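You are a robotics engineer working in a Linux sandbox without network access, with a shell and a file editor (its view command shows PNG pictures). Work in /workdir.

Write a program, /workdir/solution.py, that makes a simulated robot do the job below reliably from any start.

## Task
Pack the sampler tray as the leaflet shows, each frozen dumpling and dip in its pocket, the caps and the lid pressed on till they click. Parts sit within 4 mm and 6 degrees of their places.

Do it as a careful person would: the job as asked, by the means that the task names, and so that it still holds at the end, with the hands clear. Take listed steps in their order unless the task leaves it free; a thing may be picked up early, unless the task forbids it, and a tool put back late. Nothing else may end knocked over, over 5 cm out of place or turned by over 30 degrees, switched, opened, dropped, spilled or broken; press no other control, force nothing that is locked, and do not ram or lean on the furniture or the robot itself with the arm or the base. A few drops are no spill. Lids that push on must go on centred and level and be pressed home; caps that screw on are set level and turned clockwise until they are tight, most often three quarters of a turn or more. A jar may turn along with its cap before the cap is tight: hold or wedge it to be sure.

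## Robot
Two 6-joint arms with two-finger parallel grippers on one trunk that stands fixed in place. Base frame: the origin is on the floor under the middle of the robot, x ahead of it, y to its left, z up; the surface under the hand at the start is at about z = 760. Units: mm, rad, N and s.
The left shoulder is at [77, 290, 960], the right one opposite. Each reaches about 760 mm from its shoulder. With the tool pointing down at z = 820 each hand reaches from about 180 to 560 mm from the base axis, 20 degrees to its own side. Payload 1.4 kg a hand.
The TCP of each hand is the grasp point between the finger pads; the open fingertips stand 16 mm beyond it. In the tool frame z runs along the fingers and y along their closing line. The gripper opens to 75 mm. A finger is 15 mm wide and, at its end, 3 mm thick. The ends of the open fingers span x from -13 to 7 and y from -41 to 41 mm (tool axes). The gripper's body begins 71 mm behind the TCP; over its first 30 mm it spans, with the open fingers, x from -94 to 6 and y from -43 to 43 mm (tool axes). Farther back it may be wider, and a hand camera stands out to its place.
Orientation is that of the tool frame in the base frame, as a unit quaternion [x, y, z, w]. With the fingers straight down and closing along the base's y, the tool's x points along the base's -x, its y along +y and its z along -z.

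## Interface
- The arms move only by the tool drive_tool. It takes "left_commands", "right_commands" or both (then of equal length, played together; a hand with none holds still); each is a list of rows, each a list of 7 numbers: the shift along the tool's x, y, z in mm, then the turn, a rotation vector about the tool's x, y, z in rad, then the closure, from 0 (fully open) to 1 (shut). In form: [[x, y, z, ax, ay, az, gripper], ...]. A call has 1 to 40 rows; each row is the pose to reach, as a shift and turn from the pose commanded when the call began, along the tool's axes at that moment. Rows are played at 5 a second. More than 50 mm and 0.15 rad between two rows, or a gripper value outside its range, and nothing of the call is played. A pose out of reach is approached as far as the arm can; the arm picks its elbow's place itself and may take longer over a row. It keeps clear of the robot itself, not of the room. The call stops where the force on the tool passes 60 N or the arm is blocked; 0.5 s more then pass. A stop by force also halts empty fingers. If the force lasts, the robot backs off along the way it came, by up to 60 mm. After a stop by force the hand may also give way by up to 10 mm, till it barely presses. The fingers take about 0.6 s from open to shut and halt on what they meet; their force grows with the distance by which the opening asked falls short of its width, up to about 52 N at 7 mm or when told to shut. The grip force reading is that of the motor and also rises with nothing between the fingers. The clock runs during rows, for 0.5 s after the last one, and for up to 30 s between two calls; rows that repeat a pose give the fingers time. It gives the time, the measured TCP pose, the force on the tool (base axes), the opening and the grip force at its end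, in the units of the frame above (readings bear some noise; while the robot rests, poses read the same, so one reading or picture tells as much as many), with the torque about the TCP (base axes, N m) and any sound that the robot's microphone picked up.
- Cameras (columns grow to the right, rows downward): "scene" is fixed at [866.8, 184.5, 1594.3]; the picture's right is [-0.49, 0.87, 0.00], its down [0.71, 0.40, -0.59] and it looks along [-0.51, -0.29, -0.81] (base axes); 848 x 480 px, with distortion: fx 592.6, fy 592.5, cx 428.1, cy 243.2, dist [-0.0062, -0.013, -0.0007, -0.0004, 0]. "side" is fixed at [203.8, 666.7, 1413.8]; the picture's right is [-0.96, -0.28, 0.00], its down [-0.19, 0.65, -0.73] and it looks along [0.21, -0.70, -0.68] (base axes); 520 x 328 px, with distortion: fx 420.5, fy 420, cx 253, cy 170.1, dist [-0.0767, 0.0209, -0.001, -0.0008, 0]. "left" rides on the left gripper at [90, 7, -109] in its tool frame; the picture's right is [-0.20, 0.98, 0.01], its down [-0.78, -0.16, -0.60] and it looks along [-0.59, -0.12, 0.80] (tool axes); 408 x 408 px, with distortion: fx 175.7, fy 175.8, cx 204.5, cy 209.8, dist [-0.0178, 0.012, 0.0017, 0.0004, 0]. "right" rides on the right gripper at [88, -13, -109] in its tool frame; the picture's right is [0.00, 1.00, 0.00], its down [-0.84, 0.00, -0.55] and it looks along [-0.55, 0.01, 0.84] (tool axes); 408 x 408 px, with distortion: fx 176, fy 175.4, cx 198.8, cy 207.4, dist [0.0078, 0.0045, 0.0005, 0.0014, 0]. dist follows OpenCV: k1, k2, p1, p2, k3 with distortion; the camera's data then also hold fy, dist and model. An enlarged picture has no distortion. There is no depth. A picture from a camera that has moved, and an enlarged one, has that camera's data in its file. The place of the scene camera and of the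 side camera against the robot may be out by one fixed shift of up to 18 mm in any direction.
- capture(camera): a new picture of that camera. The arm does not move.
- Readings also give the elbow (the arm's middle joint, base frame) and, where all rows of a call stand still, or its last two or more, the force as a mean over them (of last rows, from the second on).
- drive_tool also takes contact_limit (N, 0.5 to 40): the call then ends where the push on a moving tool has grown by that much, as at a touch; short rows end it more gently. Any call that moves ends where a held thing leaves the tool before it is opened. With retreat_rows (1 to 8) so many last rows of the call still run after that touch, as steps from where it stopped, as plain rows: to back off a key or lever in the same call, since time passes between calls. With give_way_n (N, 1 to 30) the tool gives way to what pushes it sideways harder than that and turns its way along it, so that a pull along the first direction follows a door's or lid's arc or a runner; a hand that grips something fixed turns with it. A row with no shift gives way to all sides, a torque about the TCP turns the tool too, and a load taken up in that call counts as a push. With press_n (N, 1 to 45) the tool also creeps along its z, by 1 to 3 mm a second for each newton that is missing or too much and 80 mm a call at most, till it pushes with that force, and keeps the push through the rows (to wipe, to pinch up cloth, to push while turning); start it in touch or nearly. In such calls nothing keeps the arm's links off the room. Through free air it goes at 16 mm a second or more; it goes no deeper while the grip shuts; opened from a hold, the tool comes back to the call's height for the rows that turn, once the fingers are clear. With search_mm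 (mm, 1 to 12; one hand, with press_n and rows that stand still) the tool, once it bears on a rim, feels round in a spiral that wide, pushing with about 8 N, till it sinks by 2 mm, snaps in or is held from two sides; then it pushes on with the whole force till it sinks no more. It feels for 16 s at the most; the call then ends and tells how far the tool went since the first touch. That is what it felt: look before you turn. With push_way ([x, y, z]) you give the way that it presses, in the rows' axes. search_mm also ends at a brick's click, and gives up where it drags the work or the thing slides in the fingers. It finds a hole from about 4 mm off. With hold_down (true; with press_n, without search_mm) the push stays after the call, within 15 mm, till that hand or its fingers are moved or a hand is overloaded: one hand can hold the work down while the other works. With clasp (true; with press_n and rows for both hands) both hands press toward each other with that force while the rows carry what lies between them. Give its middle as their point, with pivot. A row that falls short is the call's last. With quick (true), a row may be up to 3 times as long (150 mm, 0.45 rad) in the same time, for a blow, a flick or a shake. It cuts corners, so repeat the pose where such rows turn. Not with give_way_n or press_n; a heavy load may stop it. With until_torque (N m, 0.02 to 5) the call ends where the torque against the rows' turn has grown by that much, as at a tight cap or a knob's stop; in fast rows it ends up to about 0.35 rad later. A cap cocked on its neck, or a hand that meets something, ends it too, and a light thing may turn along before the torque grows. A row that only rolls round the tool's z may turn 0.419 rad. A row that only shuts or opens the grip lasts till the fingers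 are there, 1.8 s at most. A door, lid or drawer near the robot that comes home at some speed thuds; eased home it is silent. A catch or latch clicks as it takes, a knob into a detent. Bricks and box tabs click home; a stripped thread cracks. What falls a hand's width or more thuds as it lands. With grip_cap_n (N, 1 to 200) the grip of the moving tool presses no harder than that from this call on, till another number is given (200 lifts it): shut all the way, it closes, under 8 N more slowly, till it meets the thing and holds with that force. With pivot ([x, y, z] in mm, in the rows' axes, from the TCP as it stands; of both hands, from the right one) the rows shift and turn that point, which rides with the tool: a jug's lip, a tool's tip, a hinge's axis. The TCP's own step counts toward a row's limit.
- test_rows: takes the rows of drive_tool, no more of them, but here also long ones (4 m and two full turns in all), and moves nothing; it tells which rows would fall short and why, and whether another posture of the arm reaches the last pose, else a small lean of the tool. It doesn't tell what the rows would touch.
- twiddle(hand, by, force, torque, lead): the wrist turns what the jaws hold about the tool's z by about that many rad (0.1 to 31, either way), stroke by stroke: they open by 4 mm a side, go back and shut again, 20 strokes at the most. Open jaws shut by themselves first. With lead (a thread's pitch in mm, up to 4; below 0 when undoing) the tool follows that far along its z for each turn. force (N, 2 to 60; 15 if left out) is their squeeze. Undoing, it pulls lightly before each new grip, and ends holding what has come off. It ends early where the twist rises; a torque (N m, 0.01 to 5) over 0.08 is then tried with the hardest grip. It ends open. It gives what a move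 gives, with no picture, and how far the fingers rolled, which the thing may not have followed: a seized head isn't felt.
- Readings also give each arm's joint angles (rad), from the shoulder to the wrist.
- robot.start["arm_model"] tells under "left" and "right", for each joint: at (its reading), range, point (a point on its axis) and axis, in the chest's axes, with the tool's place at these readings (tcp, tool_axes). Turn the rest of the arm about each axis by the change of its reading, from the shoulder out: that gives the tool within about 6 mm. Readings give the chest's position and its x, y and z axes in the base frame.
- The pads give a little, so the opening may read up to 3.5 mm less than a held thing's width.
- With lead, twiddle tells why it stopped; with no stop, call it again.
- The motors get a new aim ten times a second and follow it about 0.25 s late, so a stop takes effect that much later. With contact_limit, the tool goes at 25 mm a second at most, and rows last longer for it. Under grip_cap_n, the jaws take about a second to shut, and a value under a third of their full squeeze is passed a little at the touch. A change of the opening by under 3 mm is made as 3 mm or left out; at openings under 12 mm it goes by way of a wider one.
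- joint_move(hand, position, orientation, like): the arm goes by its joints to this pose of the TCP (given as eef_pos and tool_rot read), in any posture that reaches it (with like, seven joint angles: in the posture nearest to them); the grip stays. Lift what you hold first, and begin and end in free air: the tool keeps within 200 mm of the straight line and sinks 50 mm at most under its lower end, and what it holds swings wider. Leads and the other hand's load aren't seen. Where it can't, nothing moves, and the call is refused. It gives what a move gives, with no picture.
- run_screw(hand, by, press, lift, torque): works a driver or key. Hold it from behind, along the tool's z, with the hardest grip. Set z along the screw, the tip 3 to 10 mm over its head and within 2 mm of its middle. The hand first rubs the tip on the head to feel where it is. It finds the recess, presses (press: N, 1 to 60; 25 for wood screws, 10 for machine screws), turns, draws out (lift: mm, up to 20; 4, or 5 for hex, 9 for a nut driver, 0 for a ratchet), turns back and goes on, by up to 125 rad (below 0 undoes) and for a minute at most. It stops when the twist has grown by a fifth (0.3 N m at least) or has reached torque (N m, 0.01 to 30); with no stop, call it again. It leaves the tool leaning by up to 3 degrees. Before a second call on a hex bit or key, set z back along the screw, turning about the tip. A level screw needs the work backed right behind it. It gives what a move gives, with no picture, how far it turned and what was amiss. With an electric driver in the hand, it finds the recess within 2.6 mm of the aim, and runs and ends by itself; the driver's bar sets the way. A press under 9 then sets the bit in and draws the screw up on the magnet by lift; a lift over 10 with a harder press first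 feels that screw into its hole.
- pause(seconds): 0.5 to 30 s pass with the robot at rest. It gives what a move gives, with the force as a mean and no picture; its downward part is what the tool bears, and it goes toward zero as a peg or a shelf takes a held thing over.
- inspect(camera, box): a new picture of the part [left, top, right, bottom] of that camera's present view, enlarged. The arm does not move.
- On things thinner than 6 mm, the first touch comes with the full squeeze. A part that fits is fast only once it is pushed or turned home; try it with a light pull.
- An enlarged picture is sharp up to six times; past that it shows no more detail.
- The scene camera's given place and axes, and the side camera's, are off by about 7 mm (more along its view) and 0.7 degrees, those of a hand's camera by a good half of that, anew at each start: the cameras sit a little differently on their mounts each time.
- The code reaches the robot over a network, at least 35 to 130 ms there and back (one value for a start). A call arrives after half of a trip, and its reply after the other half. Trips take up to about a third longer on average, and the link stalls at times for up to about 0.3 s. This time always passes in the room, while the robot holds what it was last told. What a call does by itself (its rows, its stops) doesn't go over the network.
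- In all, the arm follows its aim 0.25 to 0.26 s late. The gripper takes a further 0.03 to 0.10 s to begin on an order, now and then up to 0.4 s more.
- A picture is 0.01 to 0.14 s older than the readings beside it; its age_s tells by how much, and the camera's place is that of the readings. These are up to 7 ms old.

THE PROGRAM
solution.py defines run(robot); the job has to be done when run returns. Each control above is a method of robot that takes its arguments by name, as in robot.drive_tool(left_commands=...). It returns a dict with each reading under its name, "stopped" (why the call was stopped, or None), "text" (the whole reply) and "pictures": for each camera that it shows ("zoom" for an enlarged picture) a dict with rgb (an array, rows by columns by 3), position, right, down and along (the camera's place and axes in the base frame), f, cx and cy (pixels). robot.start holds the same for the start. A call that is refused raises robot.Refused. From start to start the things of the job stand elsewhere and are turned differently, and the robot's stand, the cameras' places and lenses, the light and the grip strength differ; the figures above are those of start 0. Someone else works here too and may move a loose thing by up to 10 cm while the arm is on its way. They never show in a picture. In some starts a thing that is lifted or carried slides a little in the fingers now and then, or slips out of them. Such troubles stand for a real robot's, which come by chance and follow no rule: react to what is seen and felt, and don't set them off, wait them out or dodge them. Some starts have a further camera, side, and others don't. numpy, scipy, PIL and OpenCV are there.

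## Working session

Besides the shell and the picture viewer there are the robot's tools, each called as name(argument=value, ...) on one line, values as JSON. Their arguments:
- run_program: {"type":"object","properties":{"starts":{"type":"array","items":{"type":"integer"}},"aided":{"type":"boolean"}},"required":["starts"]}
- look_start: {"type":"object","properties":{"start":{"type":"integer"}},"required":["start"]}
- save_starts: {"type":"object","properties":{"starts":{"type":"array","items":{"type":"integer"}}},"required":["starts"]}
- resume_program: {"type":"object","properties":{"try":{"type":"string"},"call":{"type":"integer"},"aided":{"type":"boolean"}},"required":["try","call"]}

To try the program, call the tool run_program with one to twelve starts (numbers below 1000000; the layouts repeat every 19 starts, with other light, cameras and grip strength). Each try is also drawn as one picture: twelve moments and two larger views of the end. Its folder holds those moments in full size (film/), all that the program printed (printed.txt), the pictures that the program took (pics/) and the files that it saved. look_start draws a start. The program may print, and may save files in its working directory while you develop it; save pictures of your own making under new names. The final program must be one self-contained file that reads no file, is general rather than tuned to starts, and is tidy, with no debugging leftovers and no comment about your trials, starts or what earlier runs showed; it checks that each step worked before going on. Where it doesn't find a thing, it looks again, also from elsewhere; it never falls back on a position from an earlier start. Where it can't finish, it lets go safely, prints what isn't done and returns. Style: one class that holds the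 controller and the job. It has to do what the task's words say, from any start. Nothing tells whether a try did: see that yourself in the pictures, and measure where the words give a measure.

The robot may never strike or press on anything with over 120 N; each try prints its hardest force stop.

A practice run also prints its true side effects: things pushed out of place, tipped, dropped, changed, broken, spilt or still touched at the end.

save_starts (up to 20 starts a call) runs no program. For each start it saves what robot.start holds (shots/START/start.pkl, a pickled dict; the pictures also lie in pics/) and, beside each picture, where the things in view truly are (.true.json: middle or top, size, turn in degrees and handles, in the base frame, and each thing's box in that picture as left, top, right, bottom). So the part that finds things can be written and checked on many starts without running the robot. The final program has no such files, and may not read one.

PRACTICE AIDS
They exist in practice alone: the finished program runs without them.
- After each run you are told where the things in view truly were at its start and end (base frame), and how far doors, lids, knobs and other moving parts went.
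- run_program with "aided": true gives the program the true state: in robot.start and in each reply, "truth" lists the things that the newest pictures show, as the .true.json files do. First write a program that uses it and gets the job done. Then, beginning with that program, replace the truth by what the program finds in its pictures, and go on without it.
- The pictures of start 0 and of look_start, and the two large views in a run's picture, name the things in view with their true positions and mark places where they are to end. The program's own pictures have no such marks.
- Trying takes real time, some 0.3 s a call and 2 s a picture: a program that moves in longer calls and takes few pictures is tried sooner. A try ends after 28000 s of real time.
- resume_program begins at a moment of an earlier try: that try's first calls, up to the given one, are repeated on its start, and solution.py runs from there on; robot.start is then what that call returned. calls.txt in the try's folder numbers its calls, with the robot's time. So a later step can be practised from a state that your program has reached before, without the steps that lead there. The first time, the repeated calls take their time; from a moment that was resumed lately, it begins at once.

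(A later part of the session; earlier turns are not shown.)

```bash
cd /workdir && wc -l src/*.py dev/*.py && cat src/a_head.py src/b_shapes.py
```

```text
   241 src/a_head.py
   120 src/b_shapes.py
   384 src/c_sight.py
   226 src/d_parts.py
   264 src/e_motion.py
   361 src/f_job.py
    86 dev/base.py
    30 dev/exp1.py
    21 dev/exp2.py
    29 dev/exp3.py
    37 dev/exp4.py
     5 dev/full.py
    73 dev/spy.py
    91 dev/x1.py
    22 dev/x2.py
    17 dev/x3.py
    23 dev/x4.py
    12 dev/x5.py
    40 dev/x6.py
  2082 total
"""Pack the dumpling sampler tray as its leaflet shows.

The arms' readings are some degrees off, so the program first calibrates both arms and their
cameras against the edges of the sampler tray. Every part is then found by its outline, looked
at again just before it is gripped, measured in the hand, set down and checked where it lies.
Units are mm, rad, N and s; poses are 4 x 4 matrices.
"""
from itertools import product
from types import SimpleNamespace

import cv2
import numpy as np
from numpy.lib.stride_tricks import sliding_window_view
from scipy.linalg import block_diag
from scipy.spatial import Delaunay
from scipy.spatial.transform import Rotation

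DEG = np.pi / 180
SIDE = {"left": 1.0, "right": -1.0}
OTHER = {"left": "right", "right": "left"}
JOINT_MIN = np.array([-1.4, -1.46, 0.55, -1.47, 0.6, -1.99])
JOINT_MAX = np.array([1.4, 1.99, 2.9, 1.47, 2.55, 1.99])
STRAIGHT_ELBOW = 0.45
JOINT_STIFFNESS = np.array([80, 80, 80, 10, 10, 10]) * 1000.0
DEAD_BAND = np.array([0.25, 0.78, 0.65, 0.52, 0.52, 0.42]) * DEG
JOINT_JERK = np.array([0.04, 0.06, 0.12, 0.06, 0.06, 0.06]) * DEG
FINGERS_DOWN = np.diag([-1.0, 1.0, -1.0, 1.0])
WRIST_TO_TCP = np.array([-43.96, 0.0, -166.3])
LINK_MASSES = [(1, (0, 0, 132), 1.4), (2, (130, 0, 50), 1.0), (3, (0, 0, -50), 0.45),
               (4, (0, 0, -10), 0.4), (5, (0, 0, -80), 0.6)]

# The calibration state: the tray's x, y, top z, yaw and scale, then for each arm six joint
# offsets, sags and backlashes, the step of its camera on the bracket and the shift and tilt of its foot.
ARM_STATE = {"left": slice(5, 34), "right": slice(34, 63)}

# The sampler tray at scale 1, from the middle of its top; +x is the end with the round pockets.
LONG_POCKETS = [(x, y) for y in (43.9, 0.0, -43.9) for x in (-85.05, -23.58, 37.89)]
ROUND_POCKETS = [(93.55, 31.2), (93.55, -31.2)]
POCKET_DEPTH, LEDGE_DEPTH, TRAY_HEIGHT = 6.5, 7.3, 11.7
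CAP_SEAT, LID_SEAT = 15.0, -6.0
STEEL_FLOOR = 4.0
TOLERANCE = 4.0, 6 * DEG
CELL = 80
PATIENCE = 9
SURE, LIKELY = 0.62, 0.5

# How far a part may be from its expected pose: mm along and degrees about its axes.
LOOSE, STRADDLED, SEATED = (8, 8, 3, 0.3, 0.3, 15), (2, 2, 1.5, 0.2, 0.2, 2), (4, 4, 0.5, 1, 1, 8)
HELD, SLIPPED = (2, 1.5, 0.4, 1, 1, 2), (6, 2, 4, 3, 10, 4)
COCKED = (2, 2, 2, 3 * DEG, 3 * DEG, 0)

# The leaflet's layout, leftward and upward from the foot of its panel FROM ABOVE: three dark figures and its border,
# the icons of the four steps that fill the tray, the two pots as seen from their icon, and the panel's middle.
LEAFLET_LEAN = 30 * DEG
LEAFLET_FIGURES = [[(54.2, 76.0), (54.2, 11.2), (-54.2, 11.2), (-54.2, 76.0)],
                   [(169.8, 74.0), (180.6, 28.0), (85.4, 12.0), (74.2, 58.8)],
                   [(291.8, 232.8), (303.0, 191.2), (217.8, 176.4), (207.0, 218.8)],
                   [(327.4, 284.8), (-71.0, 284.8), (-71.0, 0.0), (327.4, 0.0)]]
STEP_ICONS = np.array([(74.0, 247.8), (-53.0, 247.8), (201.4, 163.8), (74.0, 163.8)])
DRAWN_POTS = np.array([(51.4, -28.6), (55.4, -46.2)])
PLAN_MIDDLE, PLAN_SCALE = np.array([0.0, 43.6]), np.array([-0.436, 0.44])

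# Hue (degrees) and saturation of the things' colours.
COLOURS = {"white": (40, 0.06), "green": (93, 0.4), "purple": (285, 0.3),
           "red": (6, 0.8), "yellow": (48, 0.7), "teal": (178, 0.5)}


def shift(x=0.0, y=0.0, z=0.0):
    """A pure translation; arrays give a stack of poses."""
    place = np.stack(np.broadcast_arrays(x, y, z), -1)
    pose = np.tile(np.eye(4), place.shape[:-1] + (1, 1))
    pose[..., :3, 3] = place
    return pose


def turn(axis, angle):
    """A pure rotation about axis 0, 1 or 2; an array gives a stack of poses."""
    i, j = (axis + 1) % 3, (axis + 2) % 3
    pose = np.zeros(np.shape(angle) + (4, 4))
    pose[..., axis, axis] = pose[..., 3, 3] = 1
    pose[..., i, i] = pose[..., j, j] = np.cos(angle)
    pose[..., j, i] = np.sin(angle)
    pose[..., i, j] = -pose[..., j, i]
    return pose


def nudge(step):
    """The pose for a step: a shift and a rotation vector."""
    pose = shift(*step[:3])
    pose[:3, :3] = cv2.Rodrigues(np.array(step[3:], float))[0]
    return pose


def step_between(start, end):
    """The step, in the axes of start, that leads from one pose to another."""
    move = np.linalg.solve(start, end)
    return np.r_[move[:3, 3], Rotation.from_matrix(move[:3, :3]).as_rotvec()]


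def carry(pose, points):
    """Points given in a pose's frame, in the outer frame; a stack of poses gives a stack of point sets."""
    return np.asarray(points, float) @ np.swapaxes(pose[..., :3, :3], -1, -2) + (pose[:3, 3] if pose.ndim == 2 else pose[:, None, :3, 3])


def heading(pose):
    return np.arctan2(pose[1, 0], pose[0, 0])


def unit(vectors):
    return vectors / (np.linalg.norm(vectors, axis=-1, keepdims=True) + 1e-9)


def slopes(function, at, size=1e-5):
    """The Jacobian of a vector function by differences."""
    base = function(at)
    return np.array([function(at + size * e) - base for e in np.eye(len(at))]).T / size


def link_poses(hand, q):
    """The frames of the six links and, last, of the tool."""
    side = SIDE[hand]
    frames = [shift(60, 300 * side, 960) @ turn(2, -side * q[0])]
    for link in (shift(20) @ turn(1, q[1]),
                 shift(z=264) @ turn(1, q[2] - np.pi / 2),
                 shift(245, 0, 60) @ turn(1, q[3] - np.pi / 2),
                 shift(z=-74.04) @ turn(0, side * (q[4] - np.pi / 2)),
                 turn(2, side * q[5]),
                 shift(*WRIST_TO_TCP) @ FINGERS_DOWN):
        frames.append(frames[-1] @ link)
    return frames


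def joints_for(hand, tool):
    """Joint angles for a tool pose or a stack of them; NaN where the arm is too short."""
    side = SIDE[hand]
    palm = tool @ FINGERS_DOWN
    wrist = tool[..., :3, 3] - palm[..., :3, :3] @ WRIST_TO_TCP - (60, 300 * side, 960)
    swing = np.arctan2(wrist[..., 1], wrist[..., 0])
    local = turn(2, -swing) @ palm
    pitch = np.arctan2(local[..., 0, 2], local[..., 2, 2])
    lean = np.arcsin(np.clip(-local[..., 1, 2], -1, 1))
    roll = np.arctan2(local[..., 1, 0], local[..., 1, 1])
    out = np.hypot(wrist[..., 0], wrist[..., 1]) - 20 + 74.04 * np.sin(pitch)
    up = wrist[..., 2] + 74.04 * np.cos(pitch)
    fore = np.hypot(245, 60)
    cosine = (out ** 2 + up ** 2 - 264 ** 2 - fore ** 2) / (2 * 264 * fore)
    bend = np.arccos(np.where(np.abs(cosine) <= 1, cosine, np.nan))
    lift = np.arctan2(out, up) - np.arctan2(fore * np.sin(bend), 264 + fore * cosine)
    elbow = bend + np.arctan2(60, 245)
    return np.stack([-side * swing, lift, elbow, pitch - lift - elbow + np.pi,
                     np.pi / 2 + side * lean, side * roll], -1)


def footing(hand, errors, q, sense):
    """The shift and tilt of an arm's foot, which fade as it gets straight; sense is 1 for read joints, -1 for true ones."""
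    side = SIDE[hand]
    outward = errors[0] * np.cos(q[..., 0]) - side * errors[1] * np.sin(q[..., 0])
    share = np.clip(20 * (q[..., 2] - 0.24 - 0.09 * sense * np.sign(outward)) / (np.abs(outward) + 1e-6), 0, 1)
    x, y, z, roll, pitch = np.multiply.outer(errors, share)
    return shift(60 + x, 300 * side + y, 960 + z) @ turn(0, roll) @ turn(1, pitch) @ shift(-60, -300 * side, -960)


def joint_axes(hand, frames):
    side = SIDE[hand]
    return np.array([sign * frame[:3, axis] for frame, axis, sign
                     in zip(frames, (2, 1, 1, 1, 0, 2), (-side, 1, 1, 1, side, side))])


def arm_jacobian(hand, q):
    """How the tool steps, in its own axes, for a turn of each joint."""
    *frames, tool = link_poses(hand, q)
    axes = joint_axes(hand, frames)
    levers = tool[:3, 3] - np.array(frames)[:, :3, 3]
    return np.c_[np.cross(axes, levers) @ tool[:3, :3], axes @ tool[:3, :3]].T


def weight_torques(hand, q):
    """The torques (N m) that the arm's own weight puts on its joints."""
    frames = link_poses(hand, q)[:6]
    axes, torques = joint_axes(hand, frames), np.zeros(6)
    for link, middle, mass in LINK_MASSES:
        levers = carry(frames[link], middle) - np.array(frames)[:, :3, 3]
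        about = (np.cross(levers, (0, 0, -9.81e-3 * mass)) * axes).sum(1)
        torques[:link + 1] += about[:link + 1]
    return torques


def hand_pose(place, yaw, pitch=0.0, lean=0.0):
    """A tool pose whose camera looks along yaw; pitch tips the fingers that way."""
    return shift(*place) @ turn(2, yaw) @ turn(0, lean) @ turn(1, -pitch) @ FINGERS_DOWN


def rounded_box(half_x, half_y, radius, spacing):
    """Points on a rounded rectangle at z = 0, with their outward normals."""
    points, normals = [], []
    arc = int(np.ceil(radius * np.pi / 2 / spacing))
    inner = np.array([half_x - radius, half_y - radius, 0])
    for angle in (np.arange(4 * arc) + 0.5) * np.pi / 2 / max(arc, 1):
        normals.append(np.array([np.cos(angle), np.sin(angle), 0]))
        points.append(np.sign(normals[-1]) * inner + radius * normals[-1])
    for axis, sign in product((0, 1), (1, -1)):
        count = int(2 * inner[1 - axis] / spacing + 0.5)
        for along in (2 * np.arange(count) + 1) / max(count, 1) - 1:
            normals.append(sign * np.eye(3)[axis])
            points.append(normals[-1] * (inner + radius) + along * inner * np.eye(3)[1 - axis])
    return np.array(points), np.array(normals)


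def corners(xs, ys, zs):
    return np.array(list(product(xs, ys, zs)), float)


def project(view, points):
    """Pixels of base-frame points in a view."""
    local = (np.asarray(points, float) - view.eye[:3, 3]) @ view.eye[:3, :3]
    return view.f * local[..., :2] / np.maximum(local[..., 2:], 1) + view.centre


def cast(view, pixels, height):
    """Where the rays through pixels meet a level plane."""
    flat = (pixels - view.centre) / view.f
    rays = np.c_[flat, np.ones(len(flat))] @ view.eye[:3, :3].T
    return view.eye[:3, 3] + rays * (height - view.eye[2, 3]) / np.minimum(rays[:, 2:], -0.01)


def sample(image, pixels):
    """Interpolated image values at an array of pixels; zero outside."""
    grid = pixels.astype(np.float32).reshape(len(pixels), -1, 2)
    return cv2.remap(image, grid, None, cv2.INTER_LINEAR).reshape(pixels.shape[:-1] + image.shape[2:])


def blur(image, size):
    return cv2.GaussianBlur(image, (0, 0), size)


def either_way(vectors):
    """Plane vectors extended so that their dot product is also high when they point opposite ways."""
    x, y = np.moveaxis(vectors, -1, 0)
    return np.stack([0.6 * x, 0.6 * y, x * x - y * y, 2 * x * y], -1)


def tray_edges():
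    """Points and tangents of the tray's edges, their walls' normals and the view they need."""
    edges = []

    def add(ring, middle, z, wall, darker, slant=0.12):
        points, normals = ring
        edges.append(np.c_[points + (*middle, z), darker * np.cross((0, 0, 1), normals),
                           wall * normals, np.full(len(points), slant)])

    for ring, middles in ((rounded_box(27.7, 14.85, 8.85, 7), LONG_POCKETS),
                          (rounded_box(17.55, 17.55, 17.55, 5), ROUND_POCKETS)):
        for middle in middles:
            add(ring, middle, 0, -1, -1)
            add(ring, middle, -POCKET_DEPTH, -1, 1)
    top, foot = rounded_box(121.1, 70.3, 0, 8), rounded_box(125.5, 74.8, 0, 8)
    add(top, (0, 0), 0, 1, 1)
    add(top, (0, 0), 0, -1, -1, 0.8)
    add(top, (0, 0), -LEDGE_DEPTH, 1, -1)
    add(foot, (0, 0), -LEDGE_DEPTH, 1, 1)
    add(foot, (0, 0), -TRAY_HEIGHT, 1, -1)
    return np.split(np.vstack(edges), (3, 6, 9), axis=1)


def hand_blocks(gap):
    """Convex blocks that make up the gripper, in the tool frame; the fingertips come first."""
    def section(side, back, front, thick, z):
        return corners((back, front), side * (gap / 2 + np.array([0, thick])), [z])

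    tip, middle, root = (-7, 5.5, 3, 16), (-28, 6, 7.6, -12), (-68, 6, 28, -71)
    blocks = [np.r_[section(side, *low), section(side, *high)]
              for low, high in ((tip, middle), (middle, root)) for side in (1, -1)]
    return blocks + [corners((-94, 8), (-65, 65), (-67, -101))]


def hand_points(gap):
    """Points all over the fingers, and over the rest of the hand with its camera and its wrist."""
    blocks = hand_blocks(gap) + [corners((68, 105), (-28, 28), (-88, -128)), corners((-140, -10), (-35, 35), (-135, -200))]
    filled = [np.unique(((block + block[:, None]) / 2).reshape(-1, 3), axis=0) for block in blocks]
    return np.vstack(filled[:2]), np.vstack(filled[2:])


def silhouette(cloud, eye, count=60):
    """Points and tangents along the outline of a convex cloud, as seen from a place."""
    rays = cloud - eye
    ahead = unit(rays.mean(0))
    across = unit(np.cross(ahead, np.eye(3)[np.argmin(np.abs(ahead))]))
    flat = rays @ np.c_[across, np.cross(ahead, across)] / (rays @ ahead)[:, None]
    hull = cv2.convexHull(flat.astype(np.float32), clockwise=True, returnPoints=False).ravel()
    hull = np.r_[hull, hull[0]]
    run = np.r_[0, np.cumsum(np.linalg.norm(np.diff(flat[hull], axis=0), axis=1))]
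    at = np.interp((np.arange(count) + 0.5) * run[-1] / count, run, np.arange(len(hull)))
    start, end = cloud[hull[at.astype(int)]], cloud[hull[at.astype(int) + 1]]
    return start + (at % 1)[:, None] * (end - start), end - start


def lathe(rings, squareness=2.0):
    """A cloud of level ovals, each given as height, half length and half width."""
    circle = np.c_[np.cos(np.arange(40) * 9 * DEG), np.sin(np.arange(40) * 9 * DEG)]
    oval = np.sign(circle) * np.abs(circle) ** (2 / squareness)
    return np.vstack([np.c_[oval * halves, np.full(40, z)] for z, *halves in rings])


def dumpling_cloud():
    levels = np.sin(np.linspace(0, 1.45, 8))
    belly = [(13.5 * (1 - u), *np.array([26.15, 14.0]) * (1 - u ** 3) ** (1 / 3)) for u in levels]
    crest = [(13.5 + 16.9 * u, 26.15 * (1 - u * u) ** 0.5, 14.0 * (1 - u * u) ** 1.7) for u in levels[1:]]
    return lathe(belly + crest, 1.85)


def on_leaflet(spots):
    """Spots on the leaning sheet as points in the leaflet's level frame."""
    return carry(turn(1, LEAFLET_LEAN), np.c_[np.zeros(len(spots)), spots])


def line_outline(lines):
    """An outline that runs along chains of corners and is the same from everywhere."""
    points, tangents = [], []
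    for ends in lines:
        for start, end in zip(ends, ends[1:]):
            for point in np.linspace(start, end, 5 + int(1.2 * np.linalg.norm(end - start) ** 0.5))[1:-1]:
                points.append(point)
                tangents.append(start - end)
    return lambda eye: (np.array(points), np.array(tangents))


def leaflet_outline(figures):
    return line_outline(on_leaflet(figure + figure[:1]) for figure in figures)


def part_kind(size, **traits):
    """A kind of part, with points round its foot and round its top."""
    ring = rounded_box(*size[:2], size[1] if size[1] < 30 else 1, max(size[1] / 2, 12))[0]
    return SimpleNamespace(size=size, body=np.r_[ring, ring + (0, 0, size[2])], **traits)


TRAY_EDGES = tray_edges()

# The corners of an open finger's outline in its hand's camera, in the tool frame.
FINGER = np.array([(6, 51.8, -28), (6, 45.05, -11.85), (5.7, 40.2, 16), (4.85, 37.8, 16), (-7.3, 37.8, 15.8), (-29.9, 37.8, -15)])
FINGERS = [FINGER, FINGER[::-1] * (1, -1, 1)]

# The robot's plate and the feet of its arms, with the margin that it keeps from them: pose, half sizes and height.
ROBOT_BODY = [(shift(), (165, 450, 855))] + [(shift(60, 300 * side), (64, 60, 1000)) for side in SIDE.values()]

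# For each kind of part at scale 1, from the middle of its foot: the cloud whose outline shows, half its length and
# width and its height, the turns that leave it the same, the height at which it is gripped, the lowest height of a
# fingertip, its width there for each turn of the hand, the squeeze that it gets, how far it sinks into its seat and
# the height from which it is let down.
DUMPLING = part_kind(name="dumpling", cloud=dumpling_cloud(), size=(26.3, 13.6, 30.3), turns=2,
                           waist=13.5, low=8.8, widths={0: 27.0}, squeeze=18, sink=6.5, hover=9.5)
POT = part_kind(name="pot", cloud=lathe([(0, 14), (1.4, 16.9), (20, 16.9), (26, 15.45), (27.2, 14.3)]),
                      size=(16.7, 16.7, 27.3), turns=18, waist=17.0, low=11.0, widths={0: 33.2}, squeeze=18, sink=6.5, hover=9.5)
CAP = part_kind(name="cap", cloud=lathe([(0, 18.75), (5.8, 18.88), (9.35, 18.82), (10.15, 18.15)]), size=(18.7, 18.7, 10.3),
                      turns=18, waist=7.0, low=2.5, widths={0: 37.2}, squeeze=18, sink=7.0, hover=13)
LID = part_kind(name="lid", cloud=(corners((-26.8, 26.8), (-5.5, 5.5), (43, 60.4))[:, None]
                                         + 2 * unit(corners(*[(-1, 0, 1)] * 3))).reshape(-1, 3),
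                      size=(124.6, 74.0, 62.4), turns=2, waist=54.0, low=45.5, widths={0: 15.2, 90: 57.5}, squeeze=30,
                      sink=7.3, hover=14)
```

```bash
cd /workdir && cat src/c_sight.py
```

```text
class Packer:
    """The controller and the job."""

    def __init__(self, robot):
        self.robot = robot
        self.random, self.clicks, self.setbacks = np.random.default_rng(0), 0, 0
        self.lenses = {name: self.as_view(picture) for name, picture in robot.start["pictures"].items()}
        self.arms = {hand: SimpleNamespace(q=None, way=np.zeros(6), closure=0.0, load=None, trim=shift(), adrift=False)
                     for hand in SIDE}
        self.take_readings(robot.start)
        for hand, arm in self.arms.items():
            arm.aim, arm.lags = link_poses(hand, arm.q)[-1], np.array([-DEAD_BAND, DEAD_BAND])
            arm.mount = np.linalg.solve(arm.aim, self.lenses[hand].eye)
        self.state = np.r_[500, -120, 772, 0, 1, np.zeros(58)]
        joints = np.array([0.6, 0.6, 0.6, 3.5, 2, 4] + [0.01, 0.08, 0.15, 0.6, 0.6, 0.01] + [0.12] * 6) * DEG
        errors = np.diag(np.r_[joints, [3.5] * 3, [0.4 * DEG] * 3, 2, 4, 2, 0.3 * DEG, 0.9 * DEG])
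        errors[24:27, 3] = 14, 0, -2.7  # the TCP is read far better than the wrist's pitch
        self.spread = block_diag(np.diag([300, 300, 12, 3, 0.03]) ** 2, errors @ errors.T, errors @ errors.T)
        self.prior, self.sightings = (self.state, self.spread), []
        self.things, self.slots, self.leaflet, self.busy = [], [], shift(5000), "right"
        self.steel, self.worktop, self.last_seen = None, None, self.state[:3]

    def take_readings(self, reply):
        """Note where the arms are; the finely read TCP sharpens the coarsely read joints."""
        self.reply = reply
        self.clicks += any(sound in str(reply.get("heard")) for sound in ("snap", "click"))
        weights = np.array([10, 10, 10, 1000, 1000, 1000])
        for hand, arm in self.arms.items():
            q = np.delete(reply[hand + "_joint angles"], 2)
            read = nudge(np.r_[reply[hand + "_eef_pos"], Rotation.from_quat(reply[hand + "_tool_rot"]).as_rotvec()])
            miss = step_between(link_poses(hand, q)[-1], read) * weights
            rates = arm_jacobian(hand, q) * weights[:, None]
            q = q + np.linalg.solve(rates.T @ rates + 2500 ** 2 * np.eye(6), rates.T @ miss)
            if arm.q is not None:
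                arm.way = np.clip(arm.way + (q - arm.q) / 0.0025, -1, 1)
            arm.q, arm.gap = q, reply[hand + "_finger_gap"]
            if arm.load:
                arm.load.pose = self.true_tool(hand) @ arm.hold

    # Calibration

    def tool_at(self, hand, q, way, state, torques=None):
        """Where the tool really is at these joint readings, if the joints came this way."""
        errors = state[ARM_STATE[hand]]
        torques = weight_torques(hand, q) if torques is None else torques
        q = q + errors[:6] + errors[6:12] * torques + errors[12:18] * way
        return footing(hand, errors[24:], q, 1) @ link_poses(hand, q)[-1]

    def true_tool(self, hand):
        """Where the tool is now, trimmed by the last sight of the tray from near here."""
        arm = self.arms[hand]
        return arm.trim @ self.tool_at(hand, arm.q, arm.way, self.state)

    def true_mount(self, hand, state):
        return nudge(state[ARM_STATE[hand]][18:24]) @ self.arms[hand].mount

    def tray_pose(self, state=None):
        state = self.state if state is None else state
        return shift(*state[:3]) @ turn(2, state[3])

    @property
    def scale(self):
        return self.state[4]

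    @property
    def table(self):
        return self.state[2] - TRAY_HEIGHT * self.scale

    def tray_miss(self, view, seen, scale):
        """The step from the tray as seen in a view's axes to the tray as calibrated, and its Jacobian."""
        torques = weight_torques(view.hand, view.q)

        def miss(state):
            eye = self.tool_at(view.hand, view.q, view.way, state, torques) @ self.true_mount(view.hand, state)
            expected = np.linalg.solve(eye, self.tray_pose(state))
            expected[:3, 3] *= scale / state[4]
            return step_between(seen, expected)

        used = np.eye(len(self.state))[np.r_[0:5, ARM_STATE[view.hand]]]
        return miss(self.state), slopes(lambda step: miss(self.state + step @ used), np.zeros(len(used))) @ used

    @staticmethod
    def wobble(rates):
        """The spread of a sighting that no calibration explains."""
        arm = np.r_[np.array([0.04, 0.04, 0.05, 0.1, 0.1, 0.1]) * DEG, np.zeros(12), [0.2] * 3, np.zeros(8)]
        return rates * np.r_[np.zeros(5), arm, arm] ** 2 @ rates.T

    def calibrate(self):
        """Fit the state to the sightings of the tray; those that came as a surprise count less."""
        mean, spread = self.prior
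        for _ in range(5):
            stiffness = np.linalg.inv(spread)
            pull = stiffness @ (self.state - mean)
            for sighting in self.sightings:
                fit, (miss, rates) = sighting.fit, self.tray_miss(sighting, sighting.seen, sighting.scale)
                soften = rates.T @ np.linalg.inv(np.eye(6) + fit.stiffness @ self.wobble(rates) * max(1, fit.surprise / 3) ** 2)
                stiffness += soften @ fit.stiffness @ rates
                pull += soften @ (fit.stiffness @ miss + fit.pull)
            self.spread = np.linalg.inv(stiffness)
            self.state = self.state - self.spread @ pull
            if pull @ self.spread @ pull < 1:
                break

    def loosen_tray(self, distance):
        """Keep what is calibrated, but allow that the tray has since moved by about this much."""
        self.spread = self.spread + np.diag(np.r_[1, 1, 0, 0.006, np.zeros(59)] * distance) ** 2
        self.prior, self.sightings = (self.state, self.spread), []

    # Pictures

    @staticmethod
    def as_view(picture):
        eye = shift(*picture["position"])
        eye[:3, :3] = Rotation.from_matrix(np.c_[picture["right"], picture["down"], picture["along"]]).as_matrix()
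        return SimpleNamespace(rgb=blur(np.float32(picture["rgb"]), 0.7), eye=eye, f=picture["f"], hand=None,
                               centre=np.array([picture["cx"], picture["cy"]]), guides={})

    def lens(self, camera):
        """The whole field of a camera from where it is now."""
        lens = self.lenses[camera]
        if camera in SIDE:
            lens.eye = self.true_tool(camera) @ self.true_mount(camera, self.state)
        return lens

    def look(self, camera, points, margin=8):
        """An enlarged picture of the part of a camera's field that holds these points."""
        lens = self.lens(camera)
        size = np.array(lens.rgb.shape[1::-1])
        limit = size * (1, 0.7 if camera in SIDE else 1)
        pixels = project(lens, points)
        low = np.clip(pixels.min(0) - margin, 0, limit - 70)
        high = np.clip(pixels.max(0) + margin, low + 70, limit)
        reply = self.robot.inspect(camera=camera, box=[int(edge) for edge in (*low, *high)])
        return self.develop(camera, reply["pictures"]["zoom"])

    def develop(self, camera, picture):
        view = self.as_view(picture)
        view.clear = np.ones(view.rgb.shape[:2], np.float32)
        view.tints = self.tints(view.rgb, self.neutral(view.rgb, self.neutral(self.lenses[camera].rgb)))
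        if camera in SIDE:
            arm = self.arms[camera]
            view.hand, view.q, view.way, view.eye = camera, arm.q, arm.way, self.lens(camera).eye
            view = self.without(view, [carry(self.true_tool(camera), block) for block in hand_blocks(arm.gap)])
        return view

    @staticmethod
    def without(view, clouds):
        """The view with everything behind these convex clouds blanked."""
        clear = view.clear.copy()
        for cloud in clouds:
            hull = cv2.convexHull(np.int32(np.clip(project(view, cloud), -9000, 9000)))
            cv2.fillConvexPoly(clear, hull, 0)
            cv2.polylines(clear, [hull], True, 0, int(2 + view.f / 70))
        return SimpleNamespace(**{**vars(view), "clear": clear})

    @staticmethod
    def tints(rgb, neutral):
        """Colours as points in a plane: the direction is the hue, the length the saturation."""
        balanced = rgb / np.float32(neutral)
        return balanced @ np.float32([[1, 0], [-0.5, 0.866], [-0.5, -0.866]]) / (balanced.mean(-1, keepdims=True) + 8)

    def neutral(self, rgb, guess=None):
        """The colour that grey has in a picture."""
        colours = rgb[::4, ::4].reshape(-1, 3)
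        usable = (colours.min(1) > 30) & (colours.max(1) < 245)
        if guess is not None:
            usable &= np.linalg.norm(self.tints(colours, guess), axis=1) < 0.22
        colours = np.r_[colours[usable], [np.ones(3) if guess is None else guess]]
        return np.median(colours / colours.mean(1, keepdims=True), axis=0)

    @staticmethod
    def guide(view, colour):
        """A picture of how much each pixel is of a colour; it falls across a thing's outline."""
        if colour not in view.guides:
            bright = np.log(view.rgb.mean(2) + 8)
            if colour == "grey":
                guide = bright
            else:
                hue, strength = COLOURS[colour]
                along, across = np.moveaxis(view.tints @ np.float32(turn(2, hue * DEG)[:2, :2]), -1, 0)
                if colour == "white":
                    guide = 4 * np.clip(along, -0.1, 0.12) + 0.7 * bright - 3 * np.clip(np.hypot(along, across) - 0.2, 0, 0.3)
                else:
                    guide = 1.5 * np.tanh(np.maximum(along - np.abs(across), 0) / strength)
            view.guides[colour] = guide
        return view.guides[colour]

    # Finding outlines

    def tray_outline(self, eye):
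        """The tray's edges and the outlines of the packed parts, as far as they don't hide each other."""
        points, tangents, walls, slants = TRAY_EDGES
        rays = eye - points * self.scale
        facing = ((rays * walls).sum(1) > slants[:, 0] * rays[:, 2]) & (not self.covered())
        rings = [silhouette(np.maximum(carry(slot.lies, slot.kind.cloud * self.scale), (-np.inf, -np.inf, -1)), eye, 24)
                 for slot in self.slots if slot.lies is not None and slot.kind is not LID]
        points, tangents = np.hstack([(points[facing] * self.scale, tangents[facing])] + rings)
        covers = np.r_[np.zeros(facing.sum()), np.full(24 * len(rings), -1)]
        for ring, along in rings:
            covers += ((points - eye) @ unit(np.cross(ring - eye, along)).T).max(1) < 1.5
        return points[covers < 1], tangents[covers < 1]

    def covered(self):
        """Whether the clear lid is over the tray; the packed parts show through it, the tray's edges hardly."""
        return any(part.kind is LID and np.linalg.norm(part.pose[:2, 3] - self.state[:2]) < 60 for part in self.everything())

    def tray_points(self):
        return carry(self.tray_pose(), corners(np.linspace(-125, 125, 7), np.linspace(-75, 75, 5), [0]) * self.scale)

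    def tray_silhouette(self, eye):
        points, tangents = silhouette(corners((-125, 125), (-74, 74), (-3, -TRAY_HEIGHT)) * self.scale, eye)
        return points, -tangents

    @staticmethod
    def draw(view, outline, pose):
        """An outline's points, their pixels, and the directions in which the guide should fall there."""
        local = np.linalg.solve(view.eye, pose)
        eye = -local[:3, 3] @ local[:3, :3]
        points, tangents = outline(eye)
        normals = unit(np.cross(points - eye, tangents) @ local[:2, :3].T)
        return points, project(view, carry(pose, points)), normals

    def hunt(self, view, colour, outline, poses, height, span, grain):
        """Slide the outlines of nearby poses over the table; returns (score, pose) of the best places."""
        drawn = []
        for pose in poses:
            _, pixels, normals = self.draw(view, outline, pose)
            spots = cast(view, np.r_[project(view, [pose[:3, 3]]), pixels], height)[:, :2]
            along = cast(view, pixels + normals[:, ::-1] * (1, -1), height)[:, :2] - spots[1:]
            drawn.append((np.int32(np.round((spots[1:] - spots[0]) / grain)), unit(along[:, ::-1] * (1, -1))))
        steps, radius = int(span / grain), min(max(np.abs(spots).max() for spots, _ in drawn), 100)
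        ticks = np.arange(-steps - radius, steps + radius + 1) * grain
        middle = cast(view, project(view, [poses[0][:3, 3]]), height)[0]
        grid = project(view, middle + np.stack(np.broadcast_arrays(ticks[:, None], ticks, 0), -1))
        detail = 0.4 * grain * view.f / np.linalg.norm(middle - view.eye[:3, 3])
        fall = -np.stack(np.gradient(sample(blur(self.guide(view, colour), detail), grid)), -1)
        fall *= cv2.erode(np.float32(sample(view.clear, grid) > 0.99), np.ones((3, 3)))[..., None]
        fall = fall / (np.linalg.norm(fall, axis=2, keepdims=True) + (0.015 if colour == "white" else 0.05))
        if colour == "white":
            fall, drawn = either_way(fall), [(spots, either_way(normals)) for spots, normals in drawn]
        fall = blur(fall, 0.7)
        windows = sliding_window_view(fall, (2 * steps + 1,) * 2, axis=(0, 1))
        scores = np.array([np.tensordot(np.float32(normals), windows[tuple(np.clip(spots + radius, 0, 2 * radius).T)], 2)
                           / len(spots) for spots, normals in drawn])
        best, found = scores.max(0), []
        for i, j in np.argwhere((best == cv2.dilate(best, np.ones((9, 9)))) & (best > 0.02)):
            pose = poses[scores[:, i, j].argmax()].copy()
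            pose[:3, 3] = cast(view, grid[None, i + radius, j + radius], pose[2, 3])[0]
            found.append((best[i, j], pose))
        return found

    @staticmethod
    def pick_apart(found, distance, count):
        """The poses of the best finds that lie at least this far from each other."""
        kept = []
        for _, pose in sorted(found, key=lambda find: -find[0]):
            if all(np.linalg.norm(pose[:2, 3] - other[:2, 3]) >= distance for other in kept):
                kept.append(pose)
        return kept[:count]

    def trace(self, view, colour, pixels, normals, reach):
        """The likeliest edge within reach along each normal, and how distinct it is (0 to 1)."""
        def fall(values, width):
            return (np.roll(values, width, 1) - np.roll(values, -width, 1))[:, 6:-6]

        offsets = np.arange(-int(2 * reach) - 7, int(2 * reach) + 8) / 2
        lines = pixels[:, None] + offsets[:, None] * normals[:, None]
        lines = lines[:, :, None] + np.array([[-1.5], [0], [1.5]]) * (normals[:, ::-1] * (1, -1))[:, None, None]
        rgb = sample(view.rgb, lines).mean(2)
        change = np.linalg.norm(fall(rgb, 1), axis=2)
        merit = np.clip(fall(sample(self.guide(view, colour), lines).mean(2), 2), 0, 0.45)
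        if colour != "grey":
            near, far = fall(np.log(rgb + 8), 2), fall(np.log(rgb + 8), 6)
            sharp = np.clip(6 * (unit(near) * (near - far / 3)).sum(2), 0, 0.2)
            merit = sharp * (1 + 3 * merit)
        before, after = np.roll(change, 1, 1), np.roll(change, -1, 1)
        merit *= (change > before) & (change >= after) & (sample(view.clear, lines).min(2)[:, 6:-6] > 0.99)
        merit *= np.exp(-0.5 * (offsets[6:-6] / reach) ** 2) * (np.abs(offsets[6:-6]) <= reach)
        best = np.arange(len(pixels)), merit.argmax(1)
        bend = np.maximum(2 * change[best] - before[best] - after[best], 1e-6)
        offset = offsets[6:-6][best[1]] + 0.25 * np.clip((after[best] - before[best]) / bend, -1, 1)
        return pixels + offset[:, None] * normals, np.clip(merit[best] / 0.14, 0, 1) ** 2

    def align(self, view, colour, outline, start, spread, slack):
        """Move a pose, within its spread, till its outline lies on edges no more than slack mm away."""
        step, spring = np.zeros(6), np.linalg.inv(spread)
        fit = SimpleNamespace(pose=start, support=0.0, near=0.0, shown=0.0, surprise=0.0)
        zoom = view.f / np.linalg.norm(start[:3, 3] - view.eye[:3, 3])
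        for reach in np.geomspace(max(3, slack * zoom), max(2.5, 1.4 * zoom), 6):
            points, pixels, normals = self.draw(view, outline, fit.pose)
            shown = sample(view.clear, pixels[:, None] + [[-3], [3]] * normals[:, None]).min(1) > 0.99
            if shown.sum() < 12:
                return fit
            points, normals = points[shown], normals[shown]
            edges, weights = self.trace(view, colour, pixels[shown], normals, reach)
            for _ in range(5):
                fit.pose = start @ nudge(step)
                local = np.linalg.solve(view.eye, fit.pose)
                seen = carry(local, points)
                flat = seen[:, :2] / seen[:, 2:]
                miss = ((view.f * flat + view.centre - edges) * normals).sum(1)
                lever = view.f / seen[:, 2:] * np.c_[normals, -(normals * flat).sum(1)] @ local[:3, :3]
                rates = np.c_[lever, np.cross(points, lever)]
                trusted = rates.T * weights ** 2 / (1 + (5 * miss / reach) ** 2)
                fit.stiffness, fit.pull = trusted @ rates, trusted @ miss
                step = step - np.linalg.solve(fit.stiffness + spring, fit.pull + spring @ step)
        fit.support = np.mean((np.abs(miss) < reach / 2.5) & (weights > 0.3))
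        fit.near = np.mean(weights > 0.3)
        fit.shown, fit.surprise = shown.mean(), np.sqrt(step @ spring @ step)
        return fit

    def scatter(self, pose, spread, count):
        """A pose and random ones around it."""
        steps = self.random.standard_normal((count, 6)) @ np.linalg.cholesky(spread).T
        return [pose] + [pose @ nudge(step * (0, 0, 1, 1, 1, 1)) for step in steps]

    def fit_fingers(self, view, tool):
        """The best fit for the open fingers round the tool's expected pose."""
        spread = np.diag([4, 4, 4] + [0.4 * DEG] * 3) ** 2
        view.clear[:] = 1
        return max((self.align(view, "grey", line_outline(FINGERS), tool @ shift(*step), spread, 6)
                    for step in corners((0, -7, 7), (0, -6, 6), [0])), key=lambda fit: fit.support)

    def tray_spread(self, view):
        """How far the tray may appear in a view from where the calibration expects it."""
        _, rates = self.tray_miss(view, np.linalg.solve(view.eye, self.tray_pose()), self.scale)
        return rates @ self.spread @ rates.T + self.wobble(rates)

    def search_tray(self, view):
        """Look for the tray anywhere in a view; on success the state holds its place."""
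        spread = np.diag([15, 15, 15, 3 * DEG, 3 * DEG, 4 * DEG]) ** 2
        height, found, fits = self.state[2], [], []
        for x, y in product(range(340, 700, 120), range(-380, 240, 120)):
            poses = [pose for yaw in np.arange(0, 180, 6) * DEG
                     for pose in self.scatter(shift(x, y, height) @ turn(2, yaw), spread, 3)]
            if sample(view.clear, project(view, carry(poses[0], corners((-60, 60), (-60, 60), [0])))).any():
                found += self.hunt(view, "grey", self.tray_silhouette, poses, height, 66, 6)
        for rough, flip in product(self.pick_apart(found, 25, 4), (0, np.pi)):
            poses = self.scatter(rough @ turn(2, flip), spread, 100)
            for pose in self.pick_apart(self.hunt(view, "grey", self.tray_outline, poses, height, 25, 2.5), 5, 1):
                fits.append(self.align(view, "grey", self.tray_outline, pose, spread * 4, 6))
        best = max(fits, key=lambda fit: fit.support * (fit.shown > 0.6), default=None)
        if best is None or best.support < 0.7 or best.shown < 0.6:
            return False
        self.state = np.r_[best.pose[:2, 3], height, heading(best.pose), self.state[4:]]
        self.loosen_tray(100)
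        self.add_sighting(view, best)
        return True

    def sight_tray(self, view, strict=False):
        """Fit the tray near its expected place and, if it shows well, calibrate on it."""
        def fit_from(pose):
            fit = self.align(view, "grey", self.tray_outline, pose, spread * 4, 5)
            step = step_between(expected, fit.pose)
            fit.support, fit.surprise = (fit.support + fit.near) / 2, np.sqrt(step @ np.linalg.solve(spread, step))
            if self.covered():
                fit.support = 0.18 + self.crispness(view, self.tray_outline, fit.pose)
            return fit

        expected, spread = self.tray_pose(), self.tray_spread(view)
        view = self.without(view, [carry(thing.pose, thing.kind.cloud * self.scale) for thing in self.things])
        fits = [fit_from(expected)]
        if fits[0].support < 0.9:
            span = np.clip(3 * np.sqrt(spread[0, 0] + spread[1, 1]), 15, 110)
            found = self.hunt(view, "grey", self.tray_outline, self.scatter(expected, spread * 1.5, 150), self.state[2], span, 2.5)
            fits += [fit_from(pose) for pose in self.pick_apart(found, 5, 3)]
        fit = max(fits, key=lambda fit: fit.support - 0.005 * fit.surprise)
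        self.spy_fit("tray", view, self.tray_outline, fit, expected)
        if fit.support < 0.62 or fit.shown < 0.12 or fit.surprise > (6 if strict or fit.support < 0.85 else 30):
            return False
        self.add_sighting(view, fit)
        return True

    def add_sighting(self, view, fit):
        seen = np.linalg.solve(view.eye, fit.pose)
        self.sightings.append(SimpleNamespace(hand=view.hand, q=view.q, way=view.way, seen=seen, scale=self.scale, fit=fit))
        self.calibrate()
        seen = seen.copy()
        seen[:3, 3] *= self.scale / self.sightings[-1].scale
        view.eye[:] = self.tray_pose() @ np.linalg.inv(seen)
        arm = self.arms[view.hand]
        arm.trim = view.eye @ np.linalg.inv(self.lens(view.hand).eye) @ arm.trim
```

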